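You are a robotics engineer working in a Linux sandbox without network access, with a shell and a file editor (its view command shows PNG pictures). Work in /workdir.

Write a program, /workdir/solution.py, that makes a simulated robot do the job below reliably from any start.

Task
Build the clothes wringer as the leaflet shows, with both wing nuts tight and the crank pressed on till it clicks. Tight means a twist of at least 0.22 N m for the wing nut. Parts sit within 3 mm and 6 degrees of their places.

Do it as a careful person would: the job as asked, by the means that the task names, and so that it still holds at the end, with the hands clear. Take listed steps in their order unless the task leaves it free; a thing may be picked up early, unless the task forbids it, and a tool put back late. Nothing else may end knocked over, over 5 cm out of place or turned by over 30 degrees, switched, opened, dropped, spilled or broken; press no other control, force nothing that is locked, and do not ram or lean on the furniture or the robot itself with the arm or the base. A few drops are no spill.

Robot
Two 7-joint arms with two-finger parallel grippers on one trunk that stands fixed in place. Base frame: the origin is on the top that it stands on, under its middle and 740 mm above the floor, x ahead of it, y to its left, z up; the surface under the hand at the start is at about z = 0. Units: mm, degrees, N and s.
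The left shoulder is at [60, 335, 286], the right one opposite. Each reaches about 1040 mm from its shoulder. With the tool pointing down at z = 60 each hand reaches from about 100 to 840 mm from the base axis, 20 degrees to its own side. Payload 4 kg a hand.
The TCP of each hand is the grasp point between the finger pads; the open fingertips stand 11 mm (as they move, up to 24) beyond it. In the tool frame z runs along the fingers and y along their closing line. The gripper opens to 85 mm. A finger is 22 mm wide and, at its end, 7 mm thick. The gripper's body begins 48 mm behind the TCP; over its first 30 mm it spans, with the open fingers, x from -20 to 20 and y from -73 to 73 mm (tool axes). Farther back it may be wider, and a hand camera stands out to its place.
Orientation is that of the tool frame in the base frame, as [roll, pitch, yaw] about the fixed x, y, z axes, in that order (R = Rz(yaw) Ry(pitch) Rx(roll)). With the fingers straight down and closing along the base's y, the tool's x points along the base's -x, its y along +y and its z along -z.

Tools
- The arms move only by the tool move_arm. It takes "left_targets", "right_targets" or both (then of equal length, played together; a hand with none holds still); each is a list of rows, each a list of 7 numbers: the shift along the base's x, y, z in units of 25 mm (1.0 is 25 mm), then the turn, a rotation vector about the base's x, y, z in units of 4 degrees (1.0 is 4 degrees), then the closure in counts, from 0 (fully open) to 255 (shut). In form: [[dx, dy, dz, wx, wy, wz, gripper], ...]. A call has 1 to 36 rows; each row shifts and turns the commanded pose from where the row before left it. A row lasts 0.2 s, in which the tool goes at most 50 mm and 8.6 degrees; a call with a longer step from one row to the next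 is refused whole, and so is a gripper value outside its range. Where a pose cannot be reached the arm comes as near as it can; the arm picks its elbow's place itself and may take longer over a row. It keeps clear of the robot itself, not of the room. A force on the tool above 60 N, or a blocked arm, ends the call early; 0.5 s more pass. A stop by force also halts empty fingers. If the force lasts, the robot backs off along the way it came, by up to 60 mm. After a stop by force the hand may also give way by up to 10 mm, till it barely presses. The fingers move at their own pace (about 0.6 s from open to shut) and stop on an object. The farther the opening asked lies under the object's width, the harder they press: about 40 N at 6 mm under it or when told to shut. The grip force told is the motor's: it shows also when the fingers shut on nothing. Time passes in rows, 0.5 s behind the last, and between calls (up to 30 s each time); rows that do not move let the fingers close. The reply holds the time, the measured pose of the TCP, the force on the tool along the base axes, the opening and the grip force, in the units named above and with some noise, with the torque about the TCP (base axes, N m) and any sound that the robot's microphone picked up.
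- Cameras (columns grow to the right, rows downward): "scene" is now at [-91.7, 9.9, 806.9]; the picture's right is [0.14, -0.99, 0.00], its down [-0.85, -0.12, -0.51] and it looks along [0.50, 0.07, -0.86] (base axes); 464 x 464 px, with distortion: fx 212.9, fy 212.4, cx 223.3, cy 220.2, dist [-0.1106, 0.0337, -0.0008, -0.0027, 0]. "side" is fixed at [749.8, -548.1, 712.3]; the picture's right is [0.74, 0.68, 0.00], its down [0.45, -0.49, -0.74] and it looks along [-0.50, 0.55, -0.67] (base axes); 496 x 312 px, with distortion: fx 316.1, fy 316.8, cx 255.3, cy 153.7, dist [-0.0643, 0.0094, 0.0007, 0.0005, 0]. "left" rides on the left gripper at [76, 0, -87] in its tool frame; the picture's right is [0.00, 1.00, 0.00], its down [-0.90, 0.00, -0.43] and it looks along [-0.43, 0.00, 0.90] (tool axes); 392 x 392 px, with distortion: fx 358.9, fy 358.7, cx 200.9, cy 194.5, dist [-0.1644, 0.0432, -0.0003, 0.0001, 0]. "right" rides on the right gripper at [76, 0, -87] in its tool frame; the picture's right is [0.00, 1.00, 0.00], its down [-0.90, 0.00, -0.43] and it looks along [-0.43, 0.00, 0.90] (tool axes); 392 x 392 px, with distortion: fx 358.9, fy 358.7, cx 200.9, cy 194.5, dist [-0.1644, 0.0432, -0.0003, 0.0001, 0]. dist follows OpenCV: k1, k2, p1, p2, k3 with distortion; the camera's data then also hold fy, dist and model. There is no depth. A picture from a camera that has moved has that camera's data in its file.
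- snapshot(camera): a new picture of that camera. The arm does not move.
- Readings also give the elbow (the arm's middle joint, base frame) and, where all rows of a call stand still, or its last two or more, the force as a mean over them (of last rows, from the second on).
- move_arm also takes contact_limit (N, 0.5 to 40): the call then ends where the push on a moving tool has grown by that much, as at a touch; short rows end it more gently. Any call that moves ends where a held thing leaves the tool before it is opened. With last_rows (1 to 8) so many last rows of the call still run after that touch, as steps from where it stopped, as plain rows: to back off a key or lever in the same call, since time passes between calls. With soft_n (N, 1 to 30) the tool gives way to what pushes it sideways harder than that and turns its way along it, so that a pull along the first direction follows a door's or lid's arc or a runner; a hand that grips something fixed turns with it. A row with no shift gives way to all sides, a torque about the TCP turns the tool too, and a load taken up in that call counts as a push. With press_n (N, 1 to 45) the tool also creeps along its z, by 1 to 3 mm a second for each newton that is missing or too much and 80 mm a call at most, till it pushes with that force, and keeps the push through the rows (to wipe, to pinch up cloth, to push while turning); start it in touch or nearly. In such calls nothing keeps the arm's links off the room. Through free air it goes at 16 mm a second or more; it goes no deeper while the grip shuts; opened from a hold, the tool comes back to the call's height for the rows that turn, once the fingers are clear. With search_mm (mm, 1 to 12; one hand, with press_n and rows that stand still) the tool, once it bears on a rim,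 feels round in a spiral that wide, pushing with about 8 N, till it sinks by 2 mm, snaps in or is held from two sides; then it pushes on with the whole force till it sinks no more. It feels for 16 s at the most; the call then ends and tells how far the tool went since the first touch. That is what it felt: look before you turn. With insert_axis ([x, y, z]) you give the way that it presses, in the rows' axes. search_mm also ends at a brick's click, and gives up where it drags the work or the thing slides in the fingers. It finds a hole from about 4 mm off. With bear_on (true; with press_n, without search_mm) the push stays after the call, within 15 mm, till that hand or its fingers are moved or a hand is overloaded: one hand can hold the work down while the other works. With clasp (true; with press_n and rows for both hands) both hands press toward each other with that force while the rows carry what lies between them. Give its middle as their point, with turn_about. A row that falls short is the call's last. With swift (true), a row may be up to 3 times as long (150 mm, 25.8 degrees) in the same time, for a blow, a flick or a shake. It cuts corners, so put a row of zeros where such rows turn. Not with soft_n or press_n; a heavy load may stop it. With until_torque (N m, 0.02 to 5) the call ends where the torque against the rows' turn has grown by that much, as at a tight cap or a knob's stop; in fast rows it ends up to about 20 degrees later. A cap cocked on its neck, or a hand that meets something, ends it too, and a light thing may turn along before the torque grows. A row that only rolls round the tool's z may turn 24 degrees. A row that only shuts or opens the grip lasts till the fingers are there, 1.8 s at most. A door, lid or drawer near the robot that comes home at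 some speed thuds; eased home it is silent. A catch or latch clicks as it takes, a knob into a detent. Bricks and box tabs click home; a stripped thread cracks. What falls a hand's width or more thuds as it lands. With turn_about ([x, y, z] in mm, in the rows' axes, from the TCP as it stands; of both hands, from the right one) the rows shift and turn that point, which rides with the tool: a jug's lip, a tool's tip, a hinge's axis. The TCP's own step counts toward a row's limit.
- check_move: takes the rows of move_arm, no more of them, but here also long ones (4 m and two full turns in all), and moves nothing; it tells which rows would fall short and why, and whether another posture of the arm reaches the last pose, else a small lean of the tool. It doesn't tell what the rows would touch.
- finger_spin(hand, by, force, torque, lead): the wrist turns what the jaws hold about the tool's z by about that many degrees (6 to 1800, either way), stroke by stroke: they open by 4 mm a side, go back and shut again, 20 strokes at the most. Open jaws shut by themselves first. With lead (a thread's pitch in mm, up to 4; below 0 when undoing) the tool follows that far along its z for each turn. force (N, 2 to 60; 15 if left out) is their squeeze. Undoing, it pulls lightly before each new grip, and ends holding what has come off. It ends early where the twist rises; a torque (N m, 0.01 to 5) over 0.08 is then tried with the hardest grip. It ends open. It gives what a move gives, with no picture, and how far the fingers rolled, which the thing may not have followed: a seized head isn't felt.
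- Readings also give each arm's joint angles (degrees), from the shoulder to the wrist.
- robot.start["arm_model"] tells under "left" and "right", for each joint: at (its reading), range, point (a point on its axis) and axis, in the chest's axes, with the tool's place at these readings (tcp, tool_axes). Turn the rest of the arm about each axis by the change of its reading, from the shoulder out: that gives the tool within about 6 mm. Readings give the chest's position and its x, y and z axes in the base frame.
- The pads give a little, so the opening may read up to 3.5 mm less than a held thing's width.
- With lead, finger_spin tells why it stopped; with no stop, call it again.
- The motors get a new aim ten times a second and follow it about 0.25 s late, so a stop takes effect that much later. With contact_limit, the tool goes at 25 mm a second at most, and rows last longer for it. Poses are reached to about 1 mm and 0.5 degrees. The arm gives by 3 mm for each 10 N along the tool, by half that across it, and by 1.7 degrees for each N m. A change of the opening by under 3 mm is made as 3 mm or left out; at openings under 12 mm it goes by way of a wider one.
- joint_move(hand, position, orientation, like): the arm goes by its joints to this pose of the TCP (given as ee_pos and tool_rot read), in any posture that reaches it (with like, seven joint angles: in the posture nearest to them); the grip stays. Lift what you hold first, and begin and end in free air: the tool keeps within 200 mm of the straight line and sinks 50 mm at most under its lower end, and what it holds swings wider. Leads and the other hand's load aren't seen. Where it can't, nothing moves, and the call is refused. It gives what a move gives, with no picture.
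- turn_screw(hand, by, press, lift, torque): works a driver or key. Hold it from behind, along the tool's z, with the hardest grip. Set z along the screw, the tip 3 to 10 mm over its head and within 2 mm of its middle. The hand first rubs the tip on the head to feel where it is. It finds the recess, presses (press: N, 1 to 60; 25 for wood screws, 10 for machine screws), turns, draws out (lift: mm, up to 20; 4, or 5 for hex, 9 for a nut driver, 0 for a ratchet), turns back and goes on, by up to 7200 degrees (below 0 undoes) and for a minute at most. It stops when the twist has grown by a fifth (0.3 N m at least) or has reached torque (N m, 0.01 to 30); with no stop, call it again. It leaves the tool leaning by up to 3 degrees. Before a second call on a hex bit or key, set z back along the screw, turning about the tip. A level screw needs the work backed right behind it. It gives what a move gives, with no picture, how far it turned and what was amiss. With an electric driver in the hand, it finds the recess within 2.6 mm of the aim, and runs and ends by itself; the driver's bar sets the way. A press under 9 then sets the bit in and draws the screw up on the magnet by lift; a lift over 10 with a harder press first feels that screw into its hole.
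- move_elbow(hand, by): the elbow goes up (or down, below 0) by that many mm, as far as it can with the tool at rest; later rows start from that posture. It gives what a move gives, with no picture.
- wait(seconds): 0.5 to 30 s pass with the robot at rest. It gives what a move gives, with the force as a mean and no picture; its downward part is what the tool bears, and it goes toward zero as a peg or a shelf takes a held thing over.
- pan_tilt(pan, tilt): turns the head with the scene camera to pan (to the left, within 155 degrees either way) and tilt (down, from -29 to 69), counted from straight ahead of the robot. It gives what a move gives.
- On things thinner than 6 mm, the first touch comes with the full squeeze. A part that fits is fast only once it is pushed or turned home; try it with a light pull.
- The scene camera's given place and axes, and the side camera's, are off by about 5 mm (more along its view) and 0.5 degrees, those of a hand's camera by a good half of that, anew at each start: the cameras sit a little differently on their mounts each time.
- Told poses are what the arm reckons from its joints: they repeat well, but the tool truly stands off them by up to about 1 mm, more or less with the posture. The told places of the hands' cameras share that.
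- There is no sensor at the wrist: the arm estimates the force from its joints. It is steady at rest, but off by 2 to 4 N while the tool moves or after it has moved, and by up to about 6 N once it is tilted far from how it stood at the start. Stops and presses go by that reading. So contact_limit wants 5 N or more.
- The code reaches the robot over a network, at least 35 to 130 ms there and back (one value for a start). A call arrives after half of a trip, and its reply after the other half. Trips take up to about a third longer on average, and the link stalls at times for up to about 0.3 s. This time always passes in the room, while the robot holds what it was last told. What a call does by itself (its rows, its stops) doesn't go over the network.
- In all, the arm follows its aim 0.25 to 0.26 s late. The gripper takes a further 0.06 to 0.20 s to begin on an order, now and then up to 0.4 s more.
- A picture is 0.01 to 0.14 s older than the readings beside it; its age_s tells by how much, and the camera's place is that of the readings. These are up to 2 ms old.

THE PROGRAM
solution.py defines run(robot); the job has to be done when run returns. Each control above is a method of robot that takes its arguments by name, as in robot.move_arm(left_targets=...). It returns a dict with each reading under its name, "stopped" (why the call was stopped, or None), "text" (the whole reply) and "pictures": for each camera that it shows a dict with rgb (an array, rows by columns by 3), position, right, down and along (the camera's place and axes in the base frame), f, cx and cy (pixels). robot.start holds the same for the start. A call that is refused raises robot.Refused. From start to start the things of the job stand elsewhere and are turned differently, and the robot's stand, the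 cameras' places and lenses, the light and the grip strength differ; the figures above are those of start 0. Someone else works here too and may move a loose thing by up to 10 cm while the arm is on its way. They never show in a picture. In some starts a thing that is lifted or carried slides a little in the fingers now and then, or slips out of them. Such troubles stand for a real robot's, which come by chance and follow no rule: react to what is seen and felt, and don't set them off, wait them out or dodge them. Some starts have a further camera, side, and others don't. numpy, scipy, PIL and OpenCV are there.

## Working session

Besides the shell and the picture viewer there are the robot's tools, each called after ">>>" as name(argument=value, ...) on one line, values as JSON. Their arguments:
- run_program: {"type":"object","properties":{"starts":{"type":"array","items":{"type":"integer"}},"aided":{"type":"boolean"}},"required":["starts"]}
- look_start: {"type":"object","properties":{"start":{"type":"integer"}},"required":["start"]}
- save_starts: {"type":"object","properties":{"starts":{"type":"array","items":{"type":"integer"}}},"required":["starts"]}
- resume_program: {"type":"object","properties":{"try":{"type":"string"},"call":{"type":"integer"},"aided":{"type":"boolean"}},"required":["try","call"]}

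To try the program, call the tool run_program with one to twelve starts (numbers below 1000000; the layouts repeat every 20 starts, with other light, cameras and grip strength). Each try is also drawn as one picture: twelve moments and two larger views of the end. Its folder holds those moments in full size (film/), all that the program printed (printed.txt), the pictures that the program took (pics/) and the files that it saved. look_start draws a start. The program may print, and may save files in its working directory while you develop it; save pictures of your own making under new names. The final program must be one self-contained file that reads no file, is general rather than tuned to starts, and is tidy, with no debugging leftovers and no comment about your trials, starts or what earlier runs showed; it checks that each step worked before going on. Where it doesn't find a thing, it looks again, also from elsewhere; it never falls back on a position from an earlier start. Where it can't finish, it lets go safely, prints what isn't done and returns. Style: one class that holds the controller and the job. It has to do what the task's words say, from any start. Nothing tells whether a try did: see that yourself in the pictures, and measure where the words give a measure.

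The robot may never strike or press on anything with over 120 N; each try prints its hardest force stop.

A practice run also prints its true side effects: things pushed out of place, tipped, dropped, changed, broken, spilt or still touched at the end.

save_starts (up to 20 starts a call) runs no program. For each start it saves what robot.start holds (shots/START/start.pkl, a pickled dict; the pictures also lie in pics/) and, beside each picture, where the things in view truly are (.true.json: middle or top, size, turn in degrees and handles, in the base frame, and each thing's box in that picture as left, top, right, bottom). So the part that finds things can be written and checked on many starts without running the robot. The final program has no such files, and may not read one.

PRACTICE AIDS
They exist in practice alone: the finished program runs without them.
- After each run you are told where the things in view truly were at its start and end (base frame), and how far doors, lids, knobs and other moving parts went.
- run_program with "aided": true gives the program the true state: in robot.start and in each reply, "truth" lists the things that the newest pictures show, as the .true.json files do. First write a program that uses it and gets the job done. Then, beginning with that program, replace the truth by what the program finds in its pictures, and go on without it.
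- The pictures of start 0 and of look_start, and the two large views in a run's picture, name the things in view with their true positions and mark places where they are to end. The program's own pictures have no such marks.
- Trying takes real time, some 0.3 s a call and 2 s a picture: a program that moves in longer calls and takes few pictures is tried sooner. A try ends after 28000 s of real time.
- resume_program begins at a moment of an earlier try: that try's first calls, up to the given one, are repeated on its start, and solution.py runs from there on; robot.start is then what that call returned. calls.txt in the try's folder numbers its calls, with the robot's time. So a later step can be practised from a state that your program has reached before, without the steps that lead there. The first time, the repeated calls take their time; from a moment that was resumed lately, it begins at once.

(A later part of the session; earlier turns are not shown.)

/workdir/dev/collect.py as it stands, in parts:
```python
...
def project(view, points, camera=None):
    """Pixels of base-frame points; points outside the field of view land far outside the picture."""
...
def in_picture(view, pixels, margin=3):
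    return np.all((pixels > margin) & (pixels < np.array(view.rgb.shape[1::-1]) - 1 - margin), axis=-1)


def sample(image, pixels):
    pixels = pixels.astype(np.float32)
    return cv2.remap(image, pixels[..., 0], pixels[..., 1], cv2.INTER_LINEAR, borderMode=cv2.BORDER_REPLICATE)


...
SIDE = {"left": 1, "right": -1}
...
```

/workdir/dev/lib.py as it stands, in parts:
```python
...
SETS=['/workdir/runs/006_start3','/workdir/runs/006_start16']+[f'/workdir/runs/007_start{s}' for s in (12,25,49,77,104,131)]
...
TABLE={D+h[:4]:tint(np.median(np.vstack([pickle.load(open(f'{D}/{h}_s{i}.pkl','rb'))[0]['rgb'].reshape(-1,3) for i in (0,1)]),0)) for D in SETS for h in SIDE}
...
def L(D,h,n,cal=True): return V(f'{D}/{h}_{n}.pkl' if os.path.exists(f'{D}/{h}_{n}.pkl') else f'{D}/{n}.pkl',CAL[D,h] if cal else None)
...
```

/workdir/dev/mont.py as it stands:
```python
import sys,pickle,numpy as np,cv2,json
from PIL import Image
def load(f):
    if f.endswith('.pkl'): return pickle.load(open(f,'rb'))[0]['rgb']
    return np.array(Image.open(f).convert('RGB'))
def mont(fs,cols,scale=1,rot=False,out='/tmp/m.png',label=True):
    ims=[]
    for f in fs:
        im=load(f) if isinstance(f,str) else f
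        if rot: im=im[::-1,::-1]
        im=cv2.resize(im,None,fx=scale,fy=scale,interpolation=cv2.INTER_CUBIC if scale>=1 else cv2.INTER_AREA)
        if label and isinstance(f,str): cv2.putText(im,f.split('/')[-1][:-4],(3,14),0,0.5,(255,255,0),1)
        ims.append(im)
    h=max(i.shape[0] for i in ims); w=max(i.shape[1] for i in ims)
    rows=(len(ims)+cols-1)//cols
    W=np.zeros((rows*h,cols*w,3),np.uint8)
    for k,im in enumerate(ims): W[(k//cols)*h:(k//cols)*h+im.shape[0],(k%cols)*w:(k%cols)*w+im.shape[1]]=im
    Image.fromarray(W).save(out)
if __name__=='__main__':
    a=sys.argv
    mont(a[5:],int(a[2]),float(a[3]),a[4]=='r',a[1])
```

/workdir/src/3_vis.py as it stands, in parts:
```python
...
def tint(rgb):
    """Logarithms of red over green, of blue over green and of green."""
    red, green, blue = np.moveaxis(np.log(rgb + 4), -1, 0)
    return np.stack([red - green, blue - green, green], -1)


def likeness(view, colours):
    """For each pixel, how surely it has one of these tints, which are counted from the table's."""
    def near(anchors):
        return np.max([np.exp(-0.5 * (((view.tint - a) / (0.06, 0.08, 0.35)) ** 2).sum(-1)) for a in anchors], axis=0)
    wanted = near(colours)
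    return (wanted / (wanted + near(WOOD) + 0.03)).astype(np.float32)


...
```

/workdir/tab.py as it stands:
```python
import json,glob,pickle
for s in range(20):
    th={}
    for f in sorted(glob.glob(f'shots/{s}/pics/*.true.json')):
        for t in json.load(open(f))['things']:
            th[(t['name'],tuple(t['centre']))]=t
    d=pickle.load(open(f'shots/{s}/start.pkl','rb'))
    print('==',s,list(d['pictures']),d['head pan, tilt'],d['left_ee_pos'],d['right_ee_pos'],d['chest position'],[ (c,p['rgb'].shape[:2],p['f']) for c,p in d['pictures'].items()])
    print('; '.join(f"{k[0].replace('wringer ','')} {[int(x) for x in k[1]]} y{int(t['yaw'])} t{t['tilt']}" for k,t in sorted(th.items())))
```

```bash
cd /workdir; tail -45 runs/017_start3/log.txt | cut -c1-260; cat runs/017_start3/printed.txt | tail -30; ls runs/004_start0 | head -60
```

```text
#354 t639/130 3 r [349.6 -53.3 217.1] [180. 0. -41.3] F [-0.51 -2.45 -1.7 ] T [0.08 -0.02 0.01] o 51.5 0.1 j [5 103 -2 60 -83]
#355 t642/132 15 r [349.4 -53.6 217.4] [180. -0.3 139.2] F [-1.1 -1.3 -0.1] T [-0.01 -0.13 0.12] o 51.5 0.1 j [-32 102 12 61 84]
#356 t644/136 3 r [349.5 -54. 217.3] [-179.9 -0.3 138.6] F [-0.86 -2.44 0.51] T [0.09 -0.05 0.08] o 40.0 39.0 j [-31 102 12 61 83]
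#357 t650/150 16 r {'until_torque': 0.35} [349.4 -53.9 216.8] [-179.7 0.2 -41.3] F [1.6 -1.2 -1.2] T [0.01 0.37 0.15] o 40.0 39.1 j [5 103 -2 59 -83]
#358 t651/152 3 r [349.5 -53.8 216.9] [-179.8 0.2 -41.3] F [1.93 -0.78 -1.47] T [-0.14 0.42 0.13] o 51.5 0.1 j [5 103 -2 59 -83]
#359 t655/155 15 r [349.8 -54.3 217.3] [179.6 -0.1 138.8] F [0.6 -1.1 -2.3] T [0. 0.03 -0.03] o 51.5 0.1 j [-31 102 12 60 83]
#360 t657/158 3 r [349.1 -53.4 217.6] [179.7 -0.1 138.7] F [0.04 -1.11 -1.35] T [-0.1 0.07 -0.03] o 40.0 39.8 j [-31 102 12 60 83]
#361 t661/167 15 r {'until_torque': 0.35} [349.5 -53.3 217.2] [179.9 -0.1 39.1] F [0.7 -0.4 -0.1] T [-0.15 0.04 0.25] o 40.0 39.2 j [-10 102 4 60 -8] stopped in row 10 (right hand): the torque grew by the amount asked; the commanded pose is now the measured on
#362 snap right
TRUE {'name': 'wing nut', 'centre': [349.0, -55.0, 194.0], 'size': [40.0, 18.0, 23.0], 'yaw': 127.0, 'tilt': 0, 'foot_top_z': [183.0, 206.0]}
==== KEEP stop 362
#363 t662/170 2 r [349.5 -53.3 217.2] [179.9 -0.1 37.3] F [1.6 -0.1 -0.4] T [-0.15 0.16 0.18] o 40.0 39.4 j [-10 102 4 60 -10]
slow 0.18 -142.70008726650693
#364 t663/173 2 r [349.5 -53.4 217.2] [179.9 -0.1 35.2] F [1.3 -0.9 -0.2] T [-0.07 0.17 0.16] o 40.0 39.8 j [-9 102 4 60 -12]
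slow 0.16 -144.80008726650692
#365 t664/175 2 r [349.5 -53.4 217.2] [179.9 -0.1 33.4] F [1.5 -0.9 -0.1] T [-0.07 0.14 0.18] o 40.0 39.5 j [-9 102 3 60 -14]
slow 0.18 -146.60008726650693
#366 t665/177 2 r [349.5 -53.4 217.2] [179.9 -0.1 31.5] F [1.5 -1.4 0.1] T [0.03 0.14 0.18] o 40.0 39.0 j [-9 102 3 60 -15]
slow 0.18 -148.5000872665069
#367 t666/179 2 r [349.5 -53.4 217.2] [179.9 -0.1 29.3] F [0.3 -0.7 0.5] T [-0.11 0.07 0.22] o 40.0 39.4 j [-8 102 3 60 -17]
slow 0.22 -150.7000872665069
#368 t667/181 2 r [349.6 -53.4 217.2] [179.9 -0.1 27.2] F [0.9 -1.5 0.4] T [0.02 0.18 0.2 ] o 40.0 39.4 j [-8 102 3 60 -19]
slow 0.2 -152.80008726650692
#369 t669/186 6 r {'until_torque': 0.35} [349.9 -53.9 216.9] [179.9 0. -41.2] F [0.3 -2. -1.1] T [0. 0.15 0.21] o 40.0 38.9 j [5 103 -2 60 -83]
#370 t670/187 3 r [350. -53.9 216.9] [179.9 0. -41.2] F [0.22 -1.83 -1.1 ] T [0.01 0.13 0.2 ] o 51.5 0.1 j [5 103 -2 60 -83]
#371 t674/190 15 r [350. -53.9 217.7] [-179.8 0. 139.1] F [0.8 -0.8 0.2] T [-0.08 0.11 0.12] o 51.5 0.0 j [-33 102 13 61 82]
#372 t676/193 3 r [349.5 -53.8 217.3] [-179.8 0. 139. ] F [0.41 -0.81 -0.47] T [-0.01 0.08 0.14] o 40.0 39.1 j [-33 102 13 61 82]
#373 t681/206 16 r {'until_torque': 0.35} [349.3 -53.7 216.9] [179.9 0. -23.9] F [1.5 -1.7 -1. ] T [0.3 0.23 -0.17] o 40.0 39.1 j [1 102 0 60 -67] stopped in row 16 (right hand): the torque grew by the amount asked; the commanded pose is now the measured on
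#374 snap right
TRUE {'name': 'wing nut', 'centre': [349.0, -55.0, 194.0], 'size': [40.0, 18.0, 23.0], 'yaw': -112.0, 'tilt': 0, 'foot_top_z': [182.0, 205.0]}
==== KEEP stop 374
#375 t682/209 2 r [349.2 -53.7 216.9] [-180. 0. -24.3] F [0.1 -3.5 0. ] T [0.31 0.14 0.37] o 40.0 39.1 j [1 103 0 60 -68]
slow 0.37 155.70000000000002
#376 t683/212 2 r [349.1 -53.7 216.8] [180. 0. -26.3] F [0.3 -0.5 0.3] T [-0.42 0.37 0.6 ] o 40.0 39.4 j [1 103 0 59 -69]
slow 0.6 153.70000000000002
#377 t684/215 2 r [349.1 -53.6 216.8] [-179.9 0. -28.2] F [-0.1 -0.8 -0.7] T [-0.21 0.13 0.67] o 40.0 39.2 j [2 103 -1 59 -71]
slow 0.67 151.8
#378 t686/218 2 r [349. -53.6 216.8] [-179.9 0. -30.3] F [0.4 -1.8 -0.8] T [-0.04 0.05 0.7 ] o 40.0 38.5 j [2 103 -1 59 -73]
slow 0.7 149.7
#379 t686/221 2 r [348.8 -53.5 216.7] [-179.9 -0.1 -32.2] F [1.6 -1.3 -0.8] T [0.07 0.16 0.68] o 40.0 39.4 j [2 103 -1 59 -75]
slow 0.68 147.8000872665069
#380 t688/224 2 r [348.8 -53.3 216.7] [-179.8 -0.1 -34.3] F [1.4 -1.9 0.1] T [0.01 0.29 0.55] o 40.0 38.4 j [3 103 -1 59 -77]
slow 0.55 145.70017453314674
#381 snap right
TRUE {'name': 'wing nut', 'centre': [349.0, -55.0, 193.0], 'size': [40.0, 18.0, 23.0], 'yaw': -118.0, 'tilt': 0, 'foot_top_z': [182.0, 205.0]}
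a0.pkl
a1.pkl
a2.pkl
a3.pkl
a4.pkl
a5.pkl
a6.pkl
a7.pkl
a8.pkl
a9.pkl
b0.pkl
b1.pkl
b2.pkl
b3.pkl
b4.pkl
c0.pkl
c1.pkl
c2.pkl
c3.pkl
c4.pkl
c5.pkl
c6.pkl
c7.pkl
c8.pkl
calls.txt
d0.pkl
d1.pkl
d2.pkl
d3.pkl
d4.pkl
d5.pkl
d6.pkl
d7.pkl
film
film.png
pics
printed.txt
solution.py
```

```bash
cd /workdir; for r in 012 013; do echo == $r; sed -n '/^def run/,$p' runs/${r}_start3/solution.py; done; sed -n '/^def run/,$p' runs/011_start3/solution.py; grep -n "plan\|rest at\|seen at\|TRUE" runs/01[0-3]_start3/log.txt | cut -c1-250; tail -20 runs/022_start3/log.txt | cut -c1-300; ls dev; python3 tab.py | grep -o 'crank \[[^;]*'
```

```text
== 012
def run(robot):
    robot = Spy(robot)
    w = Wringer.__new__(Wringer); w.robot = robot; w.state = robot.r.move_arm(left_targets=[[0]*7])
    restore(w, '/workdir/runs/011_start3/state_275.pkl'); robot.n += 1
    name='wing nut'; shape=SHAPES[name]
    part = [p for p in w.loose if p.name == name and p.pose[2,2]>0.9][0]
    hand='right'; hold=grasp((0,0,5),40,90)
    pose=min([part.pose@t for t in (np.eye(4),HALF_TURN)],key=lambda p:strain(hand,p@hold.tool))
    held=w.pick(hand,name,pose,hold)
    places=[shift(95,18,202)@turn(Z,a) for a in range(0,360,10)]
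    place=min(places,key=lambda p:abs(wrap(yaw_of(w.frame@p@hold.tool)-easy_yaw(hand,w.frame@p@hold.tool)-60)))
    goal = lambda z: shift(z=z) @ w.frame @ place @ inv(held)
    w.travel(hand, goal(20))
    view = w.look(hand)
    held = w.in_hand(view, shape, held)
    w.refine_frame(view, [(shape, view.tool @ held)])
    overlay(view, [(shape, view.tool @ held)] + w.assembly(), f'o{robot.n:03d}_hover')
    w.move(hand, goal(10)); w.move(hand, goal(8))
    w.move(hand, goal(-12), 1, contact_limit=6)
    log('rest at', six_of(inv(w.frame @ place) @ w.tool(hand) @ held))
    def see():
        view = w.look(hand); overlay(view, [(shape, view.tool @ held)] + w.assembly(), f'o{robot.n:03d}_see')
        for t in robot.truth:
            if t['name'] == name and t['centre'][2]>100: log('TRUE', t, apply(inv(w.frame), t['centre']))
    see(); keep(w,'on stud')
    for i in range(2):
        w.call('finger_spin',hand,by=360,force=30,lead=2,torque=0.3); log(w.state['text'][-700:]); see()
== 013
def run(robot):
    robot = Spy(robot)
    w = Wringer.__new__(Wringer); w.robot = robot; w.state = robot.r.move_arm(left_targets=[[0]*7])
    restore(w, '/workdir/runs/012_start3/state_297.pkl'); robot.n += 1
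    name='wing nut'; shape=SHAPES[name]; hand='right'
    def see():
        view = w.look(hand); overlay(view, w.assembly(), f'o{robot.n:03d}_see')
        for t in robot.truth:
            if t['name'] == name and t['centre'][2]>100: log('TRUE', t, apply(inv(w.frame), t['centre']))
    def roll(by,dz=0,**o):
        n=int(np.ceil(abs(by)/15)); a=w.aim[hand]
        return w.follow(hand,[a@turn(Z,by*i/n)@shift(z=dz*i/n) for i in range(1,n+1)],**o)
    for i in range(4):
        roll(60,press_n=6)
    see()
    for i in range(3): w.move(hand,shift(z=1)@w.aim[hand])
    see()
def run(robot):
    robot = Spy(robot)
    w = Wringer.__new__(Wringer); w.robot = robot; w.state = robot.r.move_arm(left_targets=[[0]*7])
    restore(w, '/workdir/runs/010_start3/state_168.pkl'); robot.n += 1
    w.built[3:] = [(n, shift(z=1) @ p) for n, p in w.built[3:]]
    leans = (0, 10, 20, -10, -20)
    for s in (1, -1):
        w.job('pressure block', [grasp((0, y, z), 26, 90, l) for y in (-6, 0, 6) for z in (2, 5) for l in leans], shift(95 * s, 0, 131), 50, -5)
    w.job('leaf spring', [grasp((x, 0, 5), 26, 0, l) for x in (-10, 0, 10) for l in leans], shift(0, 0, 145), 35, -5)
    w.job('top bar', [grasp((x, 0, 5), 58, 0, l) for x in (-10, 0, 10) for l in (20,)], shift(0, 0, 166), 46, -3)
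    for t in robot.truth: log(t)
runs/010_start3/log.txt:38:plan drip pan 0.37764279963203407 right [-24. 0. 8.] 0 yaws 180.0 -97.36110293609892 (0, np.float64(15.479764816662655), np.float64(9.08359368811361))
runs/010_start3/log.txt:67:rest at [-0.05 -0.54 7.44 -0.21 0.05 -0.26]
runs/010_start3/log.txt:75:seen at [-2.82 0.73 -0.94 -0.42 0.83 0.01]
runs/010_start3/log.txt:76:TRUE {'name': 'drip pan', 'centre': [344.0, 41.0, 26.0], 'size': [150.0, 58.0, 22.0], 'yaw': 82.0, 'tilt': 0, 'foot_top_z': [15.0, 37.0]} [2.28 0.2 26.47]
runs/010_start3/log.txt:78:plan bearing block 1.213727999625826 left [0. 0. 0.] 10 yaws 180.0 172.57393593956348 (48, np.float64(24.49999999999998), np.float64(4.84513814011612))
runs/010_start3/log.txt:107:rest at [-0.53 -0.07 48.55 -0.07 0.14 -0.05]
runs/010_start3/log.txt:115:seen at [0.47 -0.25 -0.69 0.03 0.08 -0.28]
runs/010_start3/log.txt:116:TRUE {'name': 'bearing block', 'centre': [331.0, -53.0, 56.0], 'size': [26.0, 26.0, 22.0], 'yaw': -98.0, 'tilt': 0, 'foot_top_z': [45.0, 67.0]} [96.04 0.03 56.41]
runs/010_start3/log.txt:117:TRUE {'name': 'bearing block', 'centre': [249.0, -205.0, 15.0], 'size': [26.0, 26.0, 22.0], 'yaw': -90.0, 'tilt': 0, 'foot_top_z': [4.0, 26.0]} [257.31 -61.79 15.4 ]
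runs/010_start3/log.txt:119:plan bearing block 1.2233284966664555 left [0. -6. 0.] -20 yaws 0.0 172.6226628047171 (48, np.float64(24.499999999999993), np.float64(5.715786214218468))
runs/010_start3/log.txt:144:rest at [-0.13 2.37 41.58 0.34 0.11 -0.09]
runs/010_start3/log.txt:152:seen at [0.78 -0.22 1.45 -0.03 0.06 -0.68]
runs/010_start3/log.txt:153:TRUE {'name': 'bearing block', 'centre': [331.0, -53.0, 56.0], 'size': [26.0, 26.0, 22.0], 'yaw': -98.0, 'tilt': 0, 'foot_top_z': [45.0, 67.0]} [96.32 -0.51 56.21]
runs/010_start3/log.txt:154:TRUE {'name': 'bearing block', 'centre': [356.0, 136.0, 56.0], 'size': [26.0, 26.0, 22.0], 'yaw': 83.0, 'tilt': 0, 'foot_top_z': [45.0, 67.0]} [-94.33 -0.21 56.22]
runs/010_start3/log.txt:156:plan crank roller 0.656732754157595 left [4. 0. -9.] 10 yaws 0.0 -97.44429024962585 (0, np.float64(16.434037452602016), np.float64(9.237998049816753))
runs/010_start3/log.txt:181:rest at [-0.33 -0.15 16.31 0.06 0.26 0.3 ]
runs/010_start3/log.txt:189:seen at [1.43 0.32 8.48 -0.04 2.9 0.24]
runs/010_start3/log.txt:190:TRUE {'name': 'crank roller', 'centre': [342.0, 24.0, 79.0], 'size': [40.0, 40.0, 256.0], 'yaw': 173.0, 'tilt': 94, 'foot_top_z': [49.0, 110.0]} [19.43 0.17 79.93]
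runs/010_start3/log.txt:192:plan top roller 0.21578611639875533 left [-28. 0. -9.] -10 yaws 180.0 82.2405161111661 (0, 30.0, np.float64(10.468733585789039))
runs/010_start3/log.txt:218:rest at [-0.14 0.11 2.53 -0.14 -0.04 -0.15]
runs/010_start3/log.txt:226:seen at [-0.43 -0.84 2.87 0.49 0.38 0.31]
runs/010_start3/log.txt:227:TRUE {'name': 'top roller', 'centre': [344.0, 42.0, 112.0], 'size': [40.0, 40.0, 220.0], 'yaw': 172.0, 'tilt': 90, 'foot_top_z': [91.0, 134.0]} [0.2 0.04 112.74]
runs/011_start3/log.txt:1:plan pressure block 0.42249442531465486 left [0. 6. 5.] 10 yaws 174.99999999999997 172.55030472931486 (0, np.float64(20.65275391779117), np.float64(4.828828982937118))
runs/011_start3/log.txt:27:rest at [0.3 0.11 1.17 -0.05 0.17 -0.01]
runs/011_start3/log.txt:35:seen at [0.76 0.12 1.35 -0.15 0.42 0.64]
runs/011_start3/log.txt:36:TRUE {'name': 'pressure block', 'centre': [331.0, -52.0, 132.0], 'size': [26.0, 26.0, 28.0], 'yaw': -97.0, 'tilt': 2, 'foot_top_z': [118.0, 147.0]} [95.22 -0.13 132.79]
runs/011_start3/log.txt:37:TRUE {'name': 'pressure block', 'centre': [373.0, -205.0, 18.0], 'size': [26.0, 26.0, 28.0], 'yaw': -90.0, 'tilt': 0, 'foot_top_z': [4.0, 32.0]} [241.5 61.27 18.77]
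runs/011_start3/log.txt:39:plan pressure block 0.4812953466445884 right [0. 6. 5.] 0 yaws 180.0 172.57188556088903 (0, np.float64(24.499999999999986), np.float64(4.1467943862407175))
runs/011_start3/log.txt:67:rest at [0.24 -0.3 48.01 0. -0.07 -0.25]
runs/011_start3/log.txt:75:seen at [0.39 -0.2 1.41 -0.13 -0.27 1.19]
runs/011_start3/log.txt:76:TRUE {'name': 'pressure block', 'centre': [331.0, -52.0, 132.0], 'size': [26.0, 26.0, 28.0], 'yaw': -97.0, 'tilt': 2, 'foot_top_z': [118.0, 147.0]} [96.07 -0.01 133.07]
runs/011_start3/log.txt:77:TRUE {'name': 'pressure block', 'centre': [355.0, 137.0, 132.0], 'size': [26.0, 26.0, 28.0], 'yaw': -97.0, 'tilt': 1, 'foot_top_z': [118.0, 146.0]} [-94.44 -1.34 133.06]
runs/011_start3/log.txt:79:plan leaf spring 0.2459603332256641 right [-10. 0. 5.] -10 yaws 180.0 -97.6352888517213 (0, np.float64(24.23244677856296), np.float64(14.060305912714746))
runs/011_start3/log.txt:105:rest at [-0.72 -0.07 1.84 0.15 -0.08 -0.04]
runs/011_start3/log.txt:113:seen at [-0.21 0.02 0.4 0.54 -0.66 -0.22]
runs/011_start3/log.txt:114:TRUE {'name': 'leaf spring', 'centre': [344.0, 42.0, 155.0], 'size': [212.0, 26.0, 17.0], 'yaw': 82.0, 'tilt': 1, 'foot_top_z': [146.0, 163.0]} [0.94 -0.19 156.36]
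runs/011_start3/log.txt:116:plan top bar 0.7269638384100072 right [10. 0. 5.] 20 yaws 0.0 -97.30973361156948 (0, 30.0, np.float64(16.999999999999943))
runs/011_start3/log.txt:142:rest at [0.32 0.04 0.97 0.03 0.1 0.28]
runs/011_start3/log.txt:150:seen at [-0.51 0.16 1.41 0.07 0.03 0.27]
runs/011_start3/log.txt:151:TRUE {'name': 'top bar', 'centre': [344.0, 43.0, 174.0], 'size': [220.0, 58.0, 16.0], 'yaw': -97.0, 'tilt': 0, 'foot_top_z': [166.0, 182.0]} [-0.04 -0.33 175.36]
runs/012_start3/log.txt:25:rest at [-0.39 -0.24 1.42 0.02 0.04 -0.16]
runs/012_start3/log.txt:27:TRUE {'name': 'wing nut', 'centre': [350.0, -54.0, 213.0], 'size': [40.0, 18.0, 23.0], 'yaw': 22.0, 'tilt': 1, 'foot_top_z': [202.0, 225.0]} [95.62 17.77 214.44]
runs/012_start3/log.txt:32:TRUE {'name': 'wing nut', 'centre': [349.0, -45.0, 206.0], 'size': [40.0, 18.0, 23.0], 'yaw': 93.0, 'tilt': 51, 'foot_top_z': [183.0, 229.0]} [86.82 15.63 207.44]
runs/012_start3/log.txt:36:TRUE {'name': 'wing nut', 'centre': [349.0, -55.0, 201.0], 'size': [40.0, 18.0, 23.0], 'yaw': 3.0, 'tilt': 0, 'foot_top_z': [190.0, 213.0]} [96.74 16.91 202.44]
runs/013_start3/log.txt:6:TRUE {'name': 'wing nut', 'centre': [349.0, -55.0, 201.0], 'size': [40.0, 18.0, 23.0], 'yaw': 143.0, 'tilt': 0, 'foot_top_z': [189.0, 212.0]} [96.74 16.91 202.44]
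runs/013_start3/log.txt:11:TRUE {'name': 'wing nut', 'centre': [349.0, -55.0, 201.0], 'size': [40.0, 18.0, 23.0], 'yaw': 143.0, 'tilt': 0, 'foot_top_z': [189.0, 212.0]} [96.74 16.91 202.44]
#427 t761/41 3 l [326.3 -87.7 88.9] [178.8 20.4 -98.5] F [-4.53 -29.09 2.54] T [0.3 -0.32 -0.19] o 24.0 38.7 j [-12 73 19 76 24]
9 [132.08 -1.39 90.34] [29.35 -0.84 2.5 ]
#428 snap left
[('wringer frame', [343.0, 42.0, 101.0], -97.0), ('crank roller', [341.0, 27.0, 73.0], 173.0), ('wringer crank', [346.0, -120.0, 74.0], -7.0), ('crank tray', [184.0, 55.0, 8.0], -93.0)]
#429 t762/47 3 l [326.3 -87.5 88.8] [178.8 20.3 -98.6] F [-6.37 -30.72 3.94] T [0.49 -0.27 -0.2 ] o 24.0 39.0 j [-12 74 19 75 24]
10 [131.88 -1.42 90.24] [31.38 -2.49 4.1 ]
#430 t764/51 3 l [326.4 -87.4 88.8] [178.9 20.1 -98.7] F [-6.89 -32.07 5.36] T [0.7 -0.28 -0.2 ] o 24.0 38.8 j [-12 74 19 75 24]
11 [131.77 -1.33 90.24] [32.65 -2.94 5.5 ]
#431 t765/55 3 l [326.5 -87.3 88.8] [179.1 20. -98.7] F [-8.6 -33.19 6.26] T [0.79 -0.35 -0.19] o 24.0 39.7 j [-12 74 19 75 24]
12 [131.66 -1.25 90.24] [34.05 -4.47 6.3 ]
#432 snap left
[('wringer frame', [343.0, 42.0, 101.0], -97.0), ('crank roller', [341.0, 27.0, 73.0], 173.0), ('wringer crank', [346.0, -120.0, 74.0], -7.0), ('crank tray', [184.0, 55.0, 8.0], -93.0)]
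#433 t766/60 3 l [326.7 -87.2 88.8] [179.2 19.9 -98.8] F [-9.22 -34.55 7.56] T [0.95 -0.28 -0.19] o 24.0 39.1 j [-12 74 19 74 24]
13 [131.53 -1.06 90.24] [35.21 -4.82 7.5 ]
#434 t768/65 3 l [326.2 -87.2 88.7] [179.1 20.8 -98.8] F [-11.08 -36.08 8.88] T [0.31 -0.07 0.18] o 24.0 38.9 j [-12 73 20 76 23] stopped in row 3 (left hand): the arm was blocked (hand on something outside); the commanded pose is now the m ['stops so far: 1']
14 [131.6 -1.56 90.14] [0.93 -0.99 1.9 ]
#435 t769/69 3 l [326.1 -87.3 88.6] [179. 20.6 -98.9] F [-1.16 -6.79 -0.1 ] T [0.48 -0.1 0.15] o 24.0 38.7 j [-12 74 20 76 24] ['stops so far: 1']
15 [131.71 -1.64 90.04] [6.88 -0.22 -0.3 ]
#436 snap left
[('wringer frame', [343.0, 42.0, 101.0], -97.0), ('crank roller', [341.0, 27.0, 73.0], 172.0), ('wringer crank', [345.0, -120.0, 74.0], -8.0), ('crank tray', [184.0, 55.0, 8.0], -93.0)]
base0.py
cal.pkl
collect.py
ctl0.py
geo.py
lib.py
mont.py
shapes.py
t_find.py
tools.py
vis.py
crank [178, -9, 17] y0 t85
crank [178, 41, 17] y0 t85
crank [234, -11, 17] y-2 t85
crank [188, -14, 17] y-4 t85
crank [197, -125, 17] y-3 t85
crank [193, 31, 17] y2 t85
crank [178, -9, 17] y0 t85
crank [228, -59, 17] y0 t85
crank [178, -59, 17] y0 t85
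crank [178, -109, 17] y0 t85
crank [185, -122, 17] y1 t85
crank [178, -109, 17] y0 t85
crank [228, -9, 17] y0 t85
crank [238, 28, 17] y-3 t85
crank [228, -59, 17] y0 t85
crank [241, -62, 17] y0 t85
crank [228, -109, 17] y0 t85
crank [228, -109, 17] y0 t85
crank [228, -59, 17] y0 t85
crank [228, -59, 17] y0 t85
```

```bash
cd /workdir; cat dev/collect.py | sed -n '/^def run/,$p' | head -40; cat > /tmp/t1.py <<'EOF'
exec(open('/workdir/dev/lib.py').read())
ims=[]
for D in SETS:
    vs=[L(D,h,n) for h in SIDE for n in ('s0','s1')]
    print(D[-9:], [ (v.camera[:3,3].round(), (tint(np.median(v.rgb.reshape(-1,3),0))-TABLE[D+v.name.rsplit('/',1)[1][:4]]).round(2)) for v in vs])
    xs,ys=np.arange(100,700,4.),np.arange(-700,700,4.)
    grid=np.stack(np.meshgrid(xs,ys,[0.],indexing='ij'),-1)[:,:,0]
    pale=np.zeros(grid.shape[:2],np.float32)
    for v in vs:
        px=project(v,grid)
        pale=np.maximum(pale,sample(likeness(v,[(-0.14,0.2,0.25),(-0.14,0.2,-0.2)])*(v.fingers<0.5),px)*in_picture(v,px))
    m=cv2.morphologyEx(cv2.morphologyEx((pale>0.5).astype(np.uint8),cv2.MORPH_CLOSE,np.ones((3,3))),cv2.MORPH_OPEN,np.ones((5,61)))
    ims.append(np.dstack([pale*255,m*255,pale*255]).astype(np.uint8)[::-1,::-1])
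im=np.vstack([np.hstack(ims[i:i+2]) for i in range(0,8,2)])
cv2.imwrite('/tmp/a.png',cv2.resize(im,None,fx=1.5,fy=1.5))
EOF
python3 /tmp/t1.py
```

```text
def run(robot):
    w=Wringer(robot)
    T={}
    def note(tr):
        for t in tr: T[(t['name'],tuple(np.round(np.array(t['centre'])/1)))]=t
    note(robot.start['truth'])
    def get(n): return [t for k,t in T.items() if k[0]==n]
    def eye(h,cam,yaw,tilt):
        t=tool_at([0,0,0],yaw)@turn(Y,tilt)
        return shift(*(np.array(cam)-(t@w.told[h])[:3,3]))@t
    park={h:tool_at([330,470*s,340],90*s) for h,s in SIDE.items()}
    for h in SIDE: w.move(h,shift(0,0,340-w.aim[h][2,3])@w.aim[h]); w.move(h,park[h])
    for h,s in SIDE.items():
        for i,y in enumerate([400,120]):
            w.move(h,eye(h,[330,y*s,440],90*s,25)); note(w.snap(h,f'{h}_s{i}')['truth'])
        c=np.array(get('wringer frame')[0]['centre'],float)
        for i,yaw in enumerate([0,90,180,270]):
            yaw=yaw*s; d=turn(Z,yaw)[:3,0]
            w.move(h,tool_at(np.r_[c[:2]-d[:2]*45,300],yaw)); w.snap(h,f'{h}_c{i}')
        for n in (['drip pan','crank roller','top roller','wing nut'] if h=='left' else ['wringer crank','bearing block','pressure block','leaf spring','top bar']):
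            for j,t in enumerate(get(n)):
                c=np.array(t['centre'],float); big=max(t['size'])>100
                yaw=180*s if big else 90*s
                if not big and c[0]>380: yaw=-45
                up=lambda z:shift(0,0,z-w.aim[h][2,3])@w.aim[h]
                if norm(w.aim[h][:2,3]-c[:2])>100 or not big: w.move(h,up(260)); w.move(h,tool_at([c[0],c[1],260],yaw))
                w.move(h,eye(h,[c[0]+20,c[1],300],yaw,15) if big else tool_at([c[0],c[1],125],yaw))
                w.snap(h,f"{h}_{n.replace(' ','-')}{j}")
        w.move(h,shift(0,0,300-w.aim[h][2,3])@w.aim[h]); w.move(h,park[h])
    import json; json.dump(list(T.values()),open('truth.json','w'))

def log(*a):
    with open('log.txt','a') as f: print(*a,file=f)
06_start3 [(array([330., 400., 436.]), array([-0.  , -0.02,  0.03])), (array([330., 120., 435.]), array([-0.03,  0.  , -0.03])), (array([ 325., -399.,  446.]), array([ 0.01,  0.  , -0.03])), (array([ 324., -118.,  445.]), array([-0.01,  0.01,  0.02]))]
6_start16 [(array([328., 396., 444.]), array([ 0.  , -0.01, -0.02])), (array([327., 116., 444.]), array([-0.  , -0.  ,  0.02])), (array([ 330., -400.,  444.]), array([ 0.02, -0.01, -0.02])), (array([ 329., -120.,  443.]), array([-0.01,  0.02,  0.01]))]
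7_start12 [(array([330., 402., 444.]), array([ 0.01, -0.01,  0.01])), (array([331., 122., 444.]), array([-0.01,  0.02, -0.01])), (array([ 332., -402.,  441.]), array([ 0.01,  0.01, -0.  ])), (array([ 331., -123.,  441.]), array([ 0.  ,  0.01, -0.01]))]
7_start25 [(array([331., 401., 447.]), array([-0.  , -0.01,  0.03])), (array([331., 121., 447.]), array([-0.02,  0.02, -0.04])), (array([ 331., -401.,  436.]), array([0.  , 0.  , 0.01])), (array([ 331., -121.,  437.]), array([ 0.  ,  0.01, -0.01]))]
7_start49 [(array([329., 398., 444.]), array([ 0.  ,  0.01, -0.01])), (array([329., 118., 443.]), array([-0.  , -0.01,  0.01])), (array([ 332., -396.,  441.]), array([ 0.  , -0.01,  0.02])), (array([ 332., -116.,  441.]), array([-0.02,  0.01, -0.02]))]
7_start77 [(array([329., 402., 438.]), array([0.01, 0.  , 0.03])), (array([329., 122., 439.]), array([-0.  ,  0.01, -0.02])), (array([ 330., -397.,  442.]), array([ 0.01, -0.01,  0.01])), (array([ 329., -116.,  441.]), array([-0.  ,  0.02, -0.02]))]
_start104 [(array([330., 399., 437.]), array([ 0.02, -0.  ,  0.07])), (array([329., 119., 437.]), array([ 0.01, -0.  , -0.06])), (array([ 329., -399.,  445.]), array([-0. ,  0. ,  0.1])), (array([ 329., -119.,  444.]), array([-0.01,  0.01, -0.07]))]
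_start131 [(array([330., 397., 444.]), array([-0.  ,  0.  , -0.02])), (array([329., 118., 444.]), array([-0.  , -0.  ,  0.01])), (array([ 333., -397.,  439.]), array([ 0.01, -0.01, -0.03])), (array([ 332., -117.,  438.]), array([-0.  ,  0.01,  0.02]))]
```

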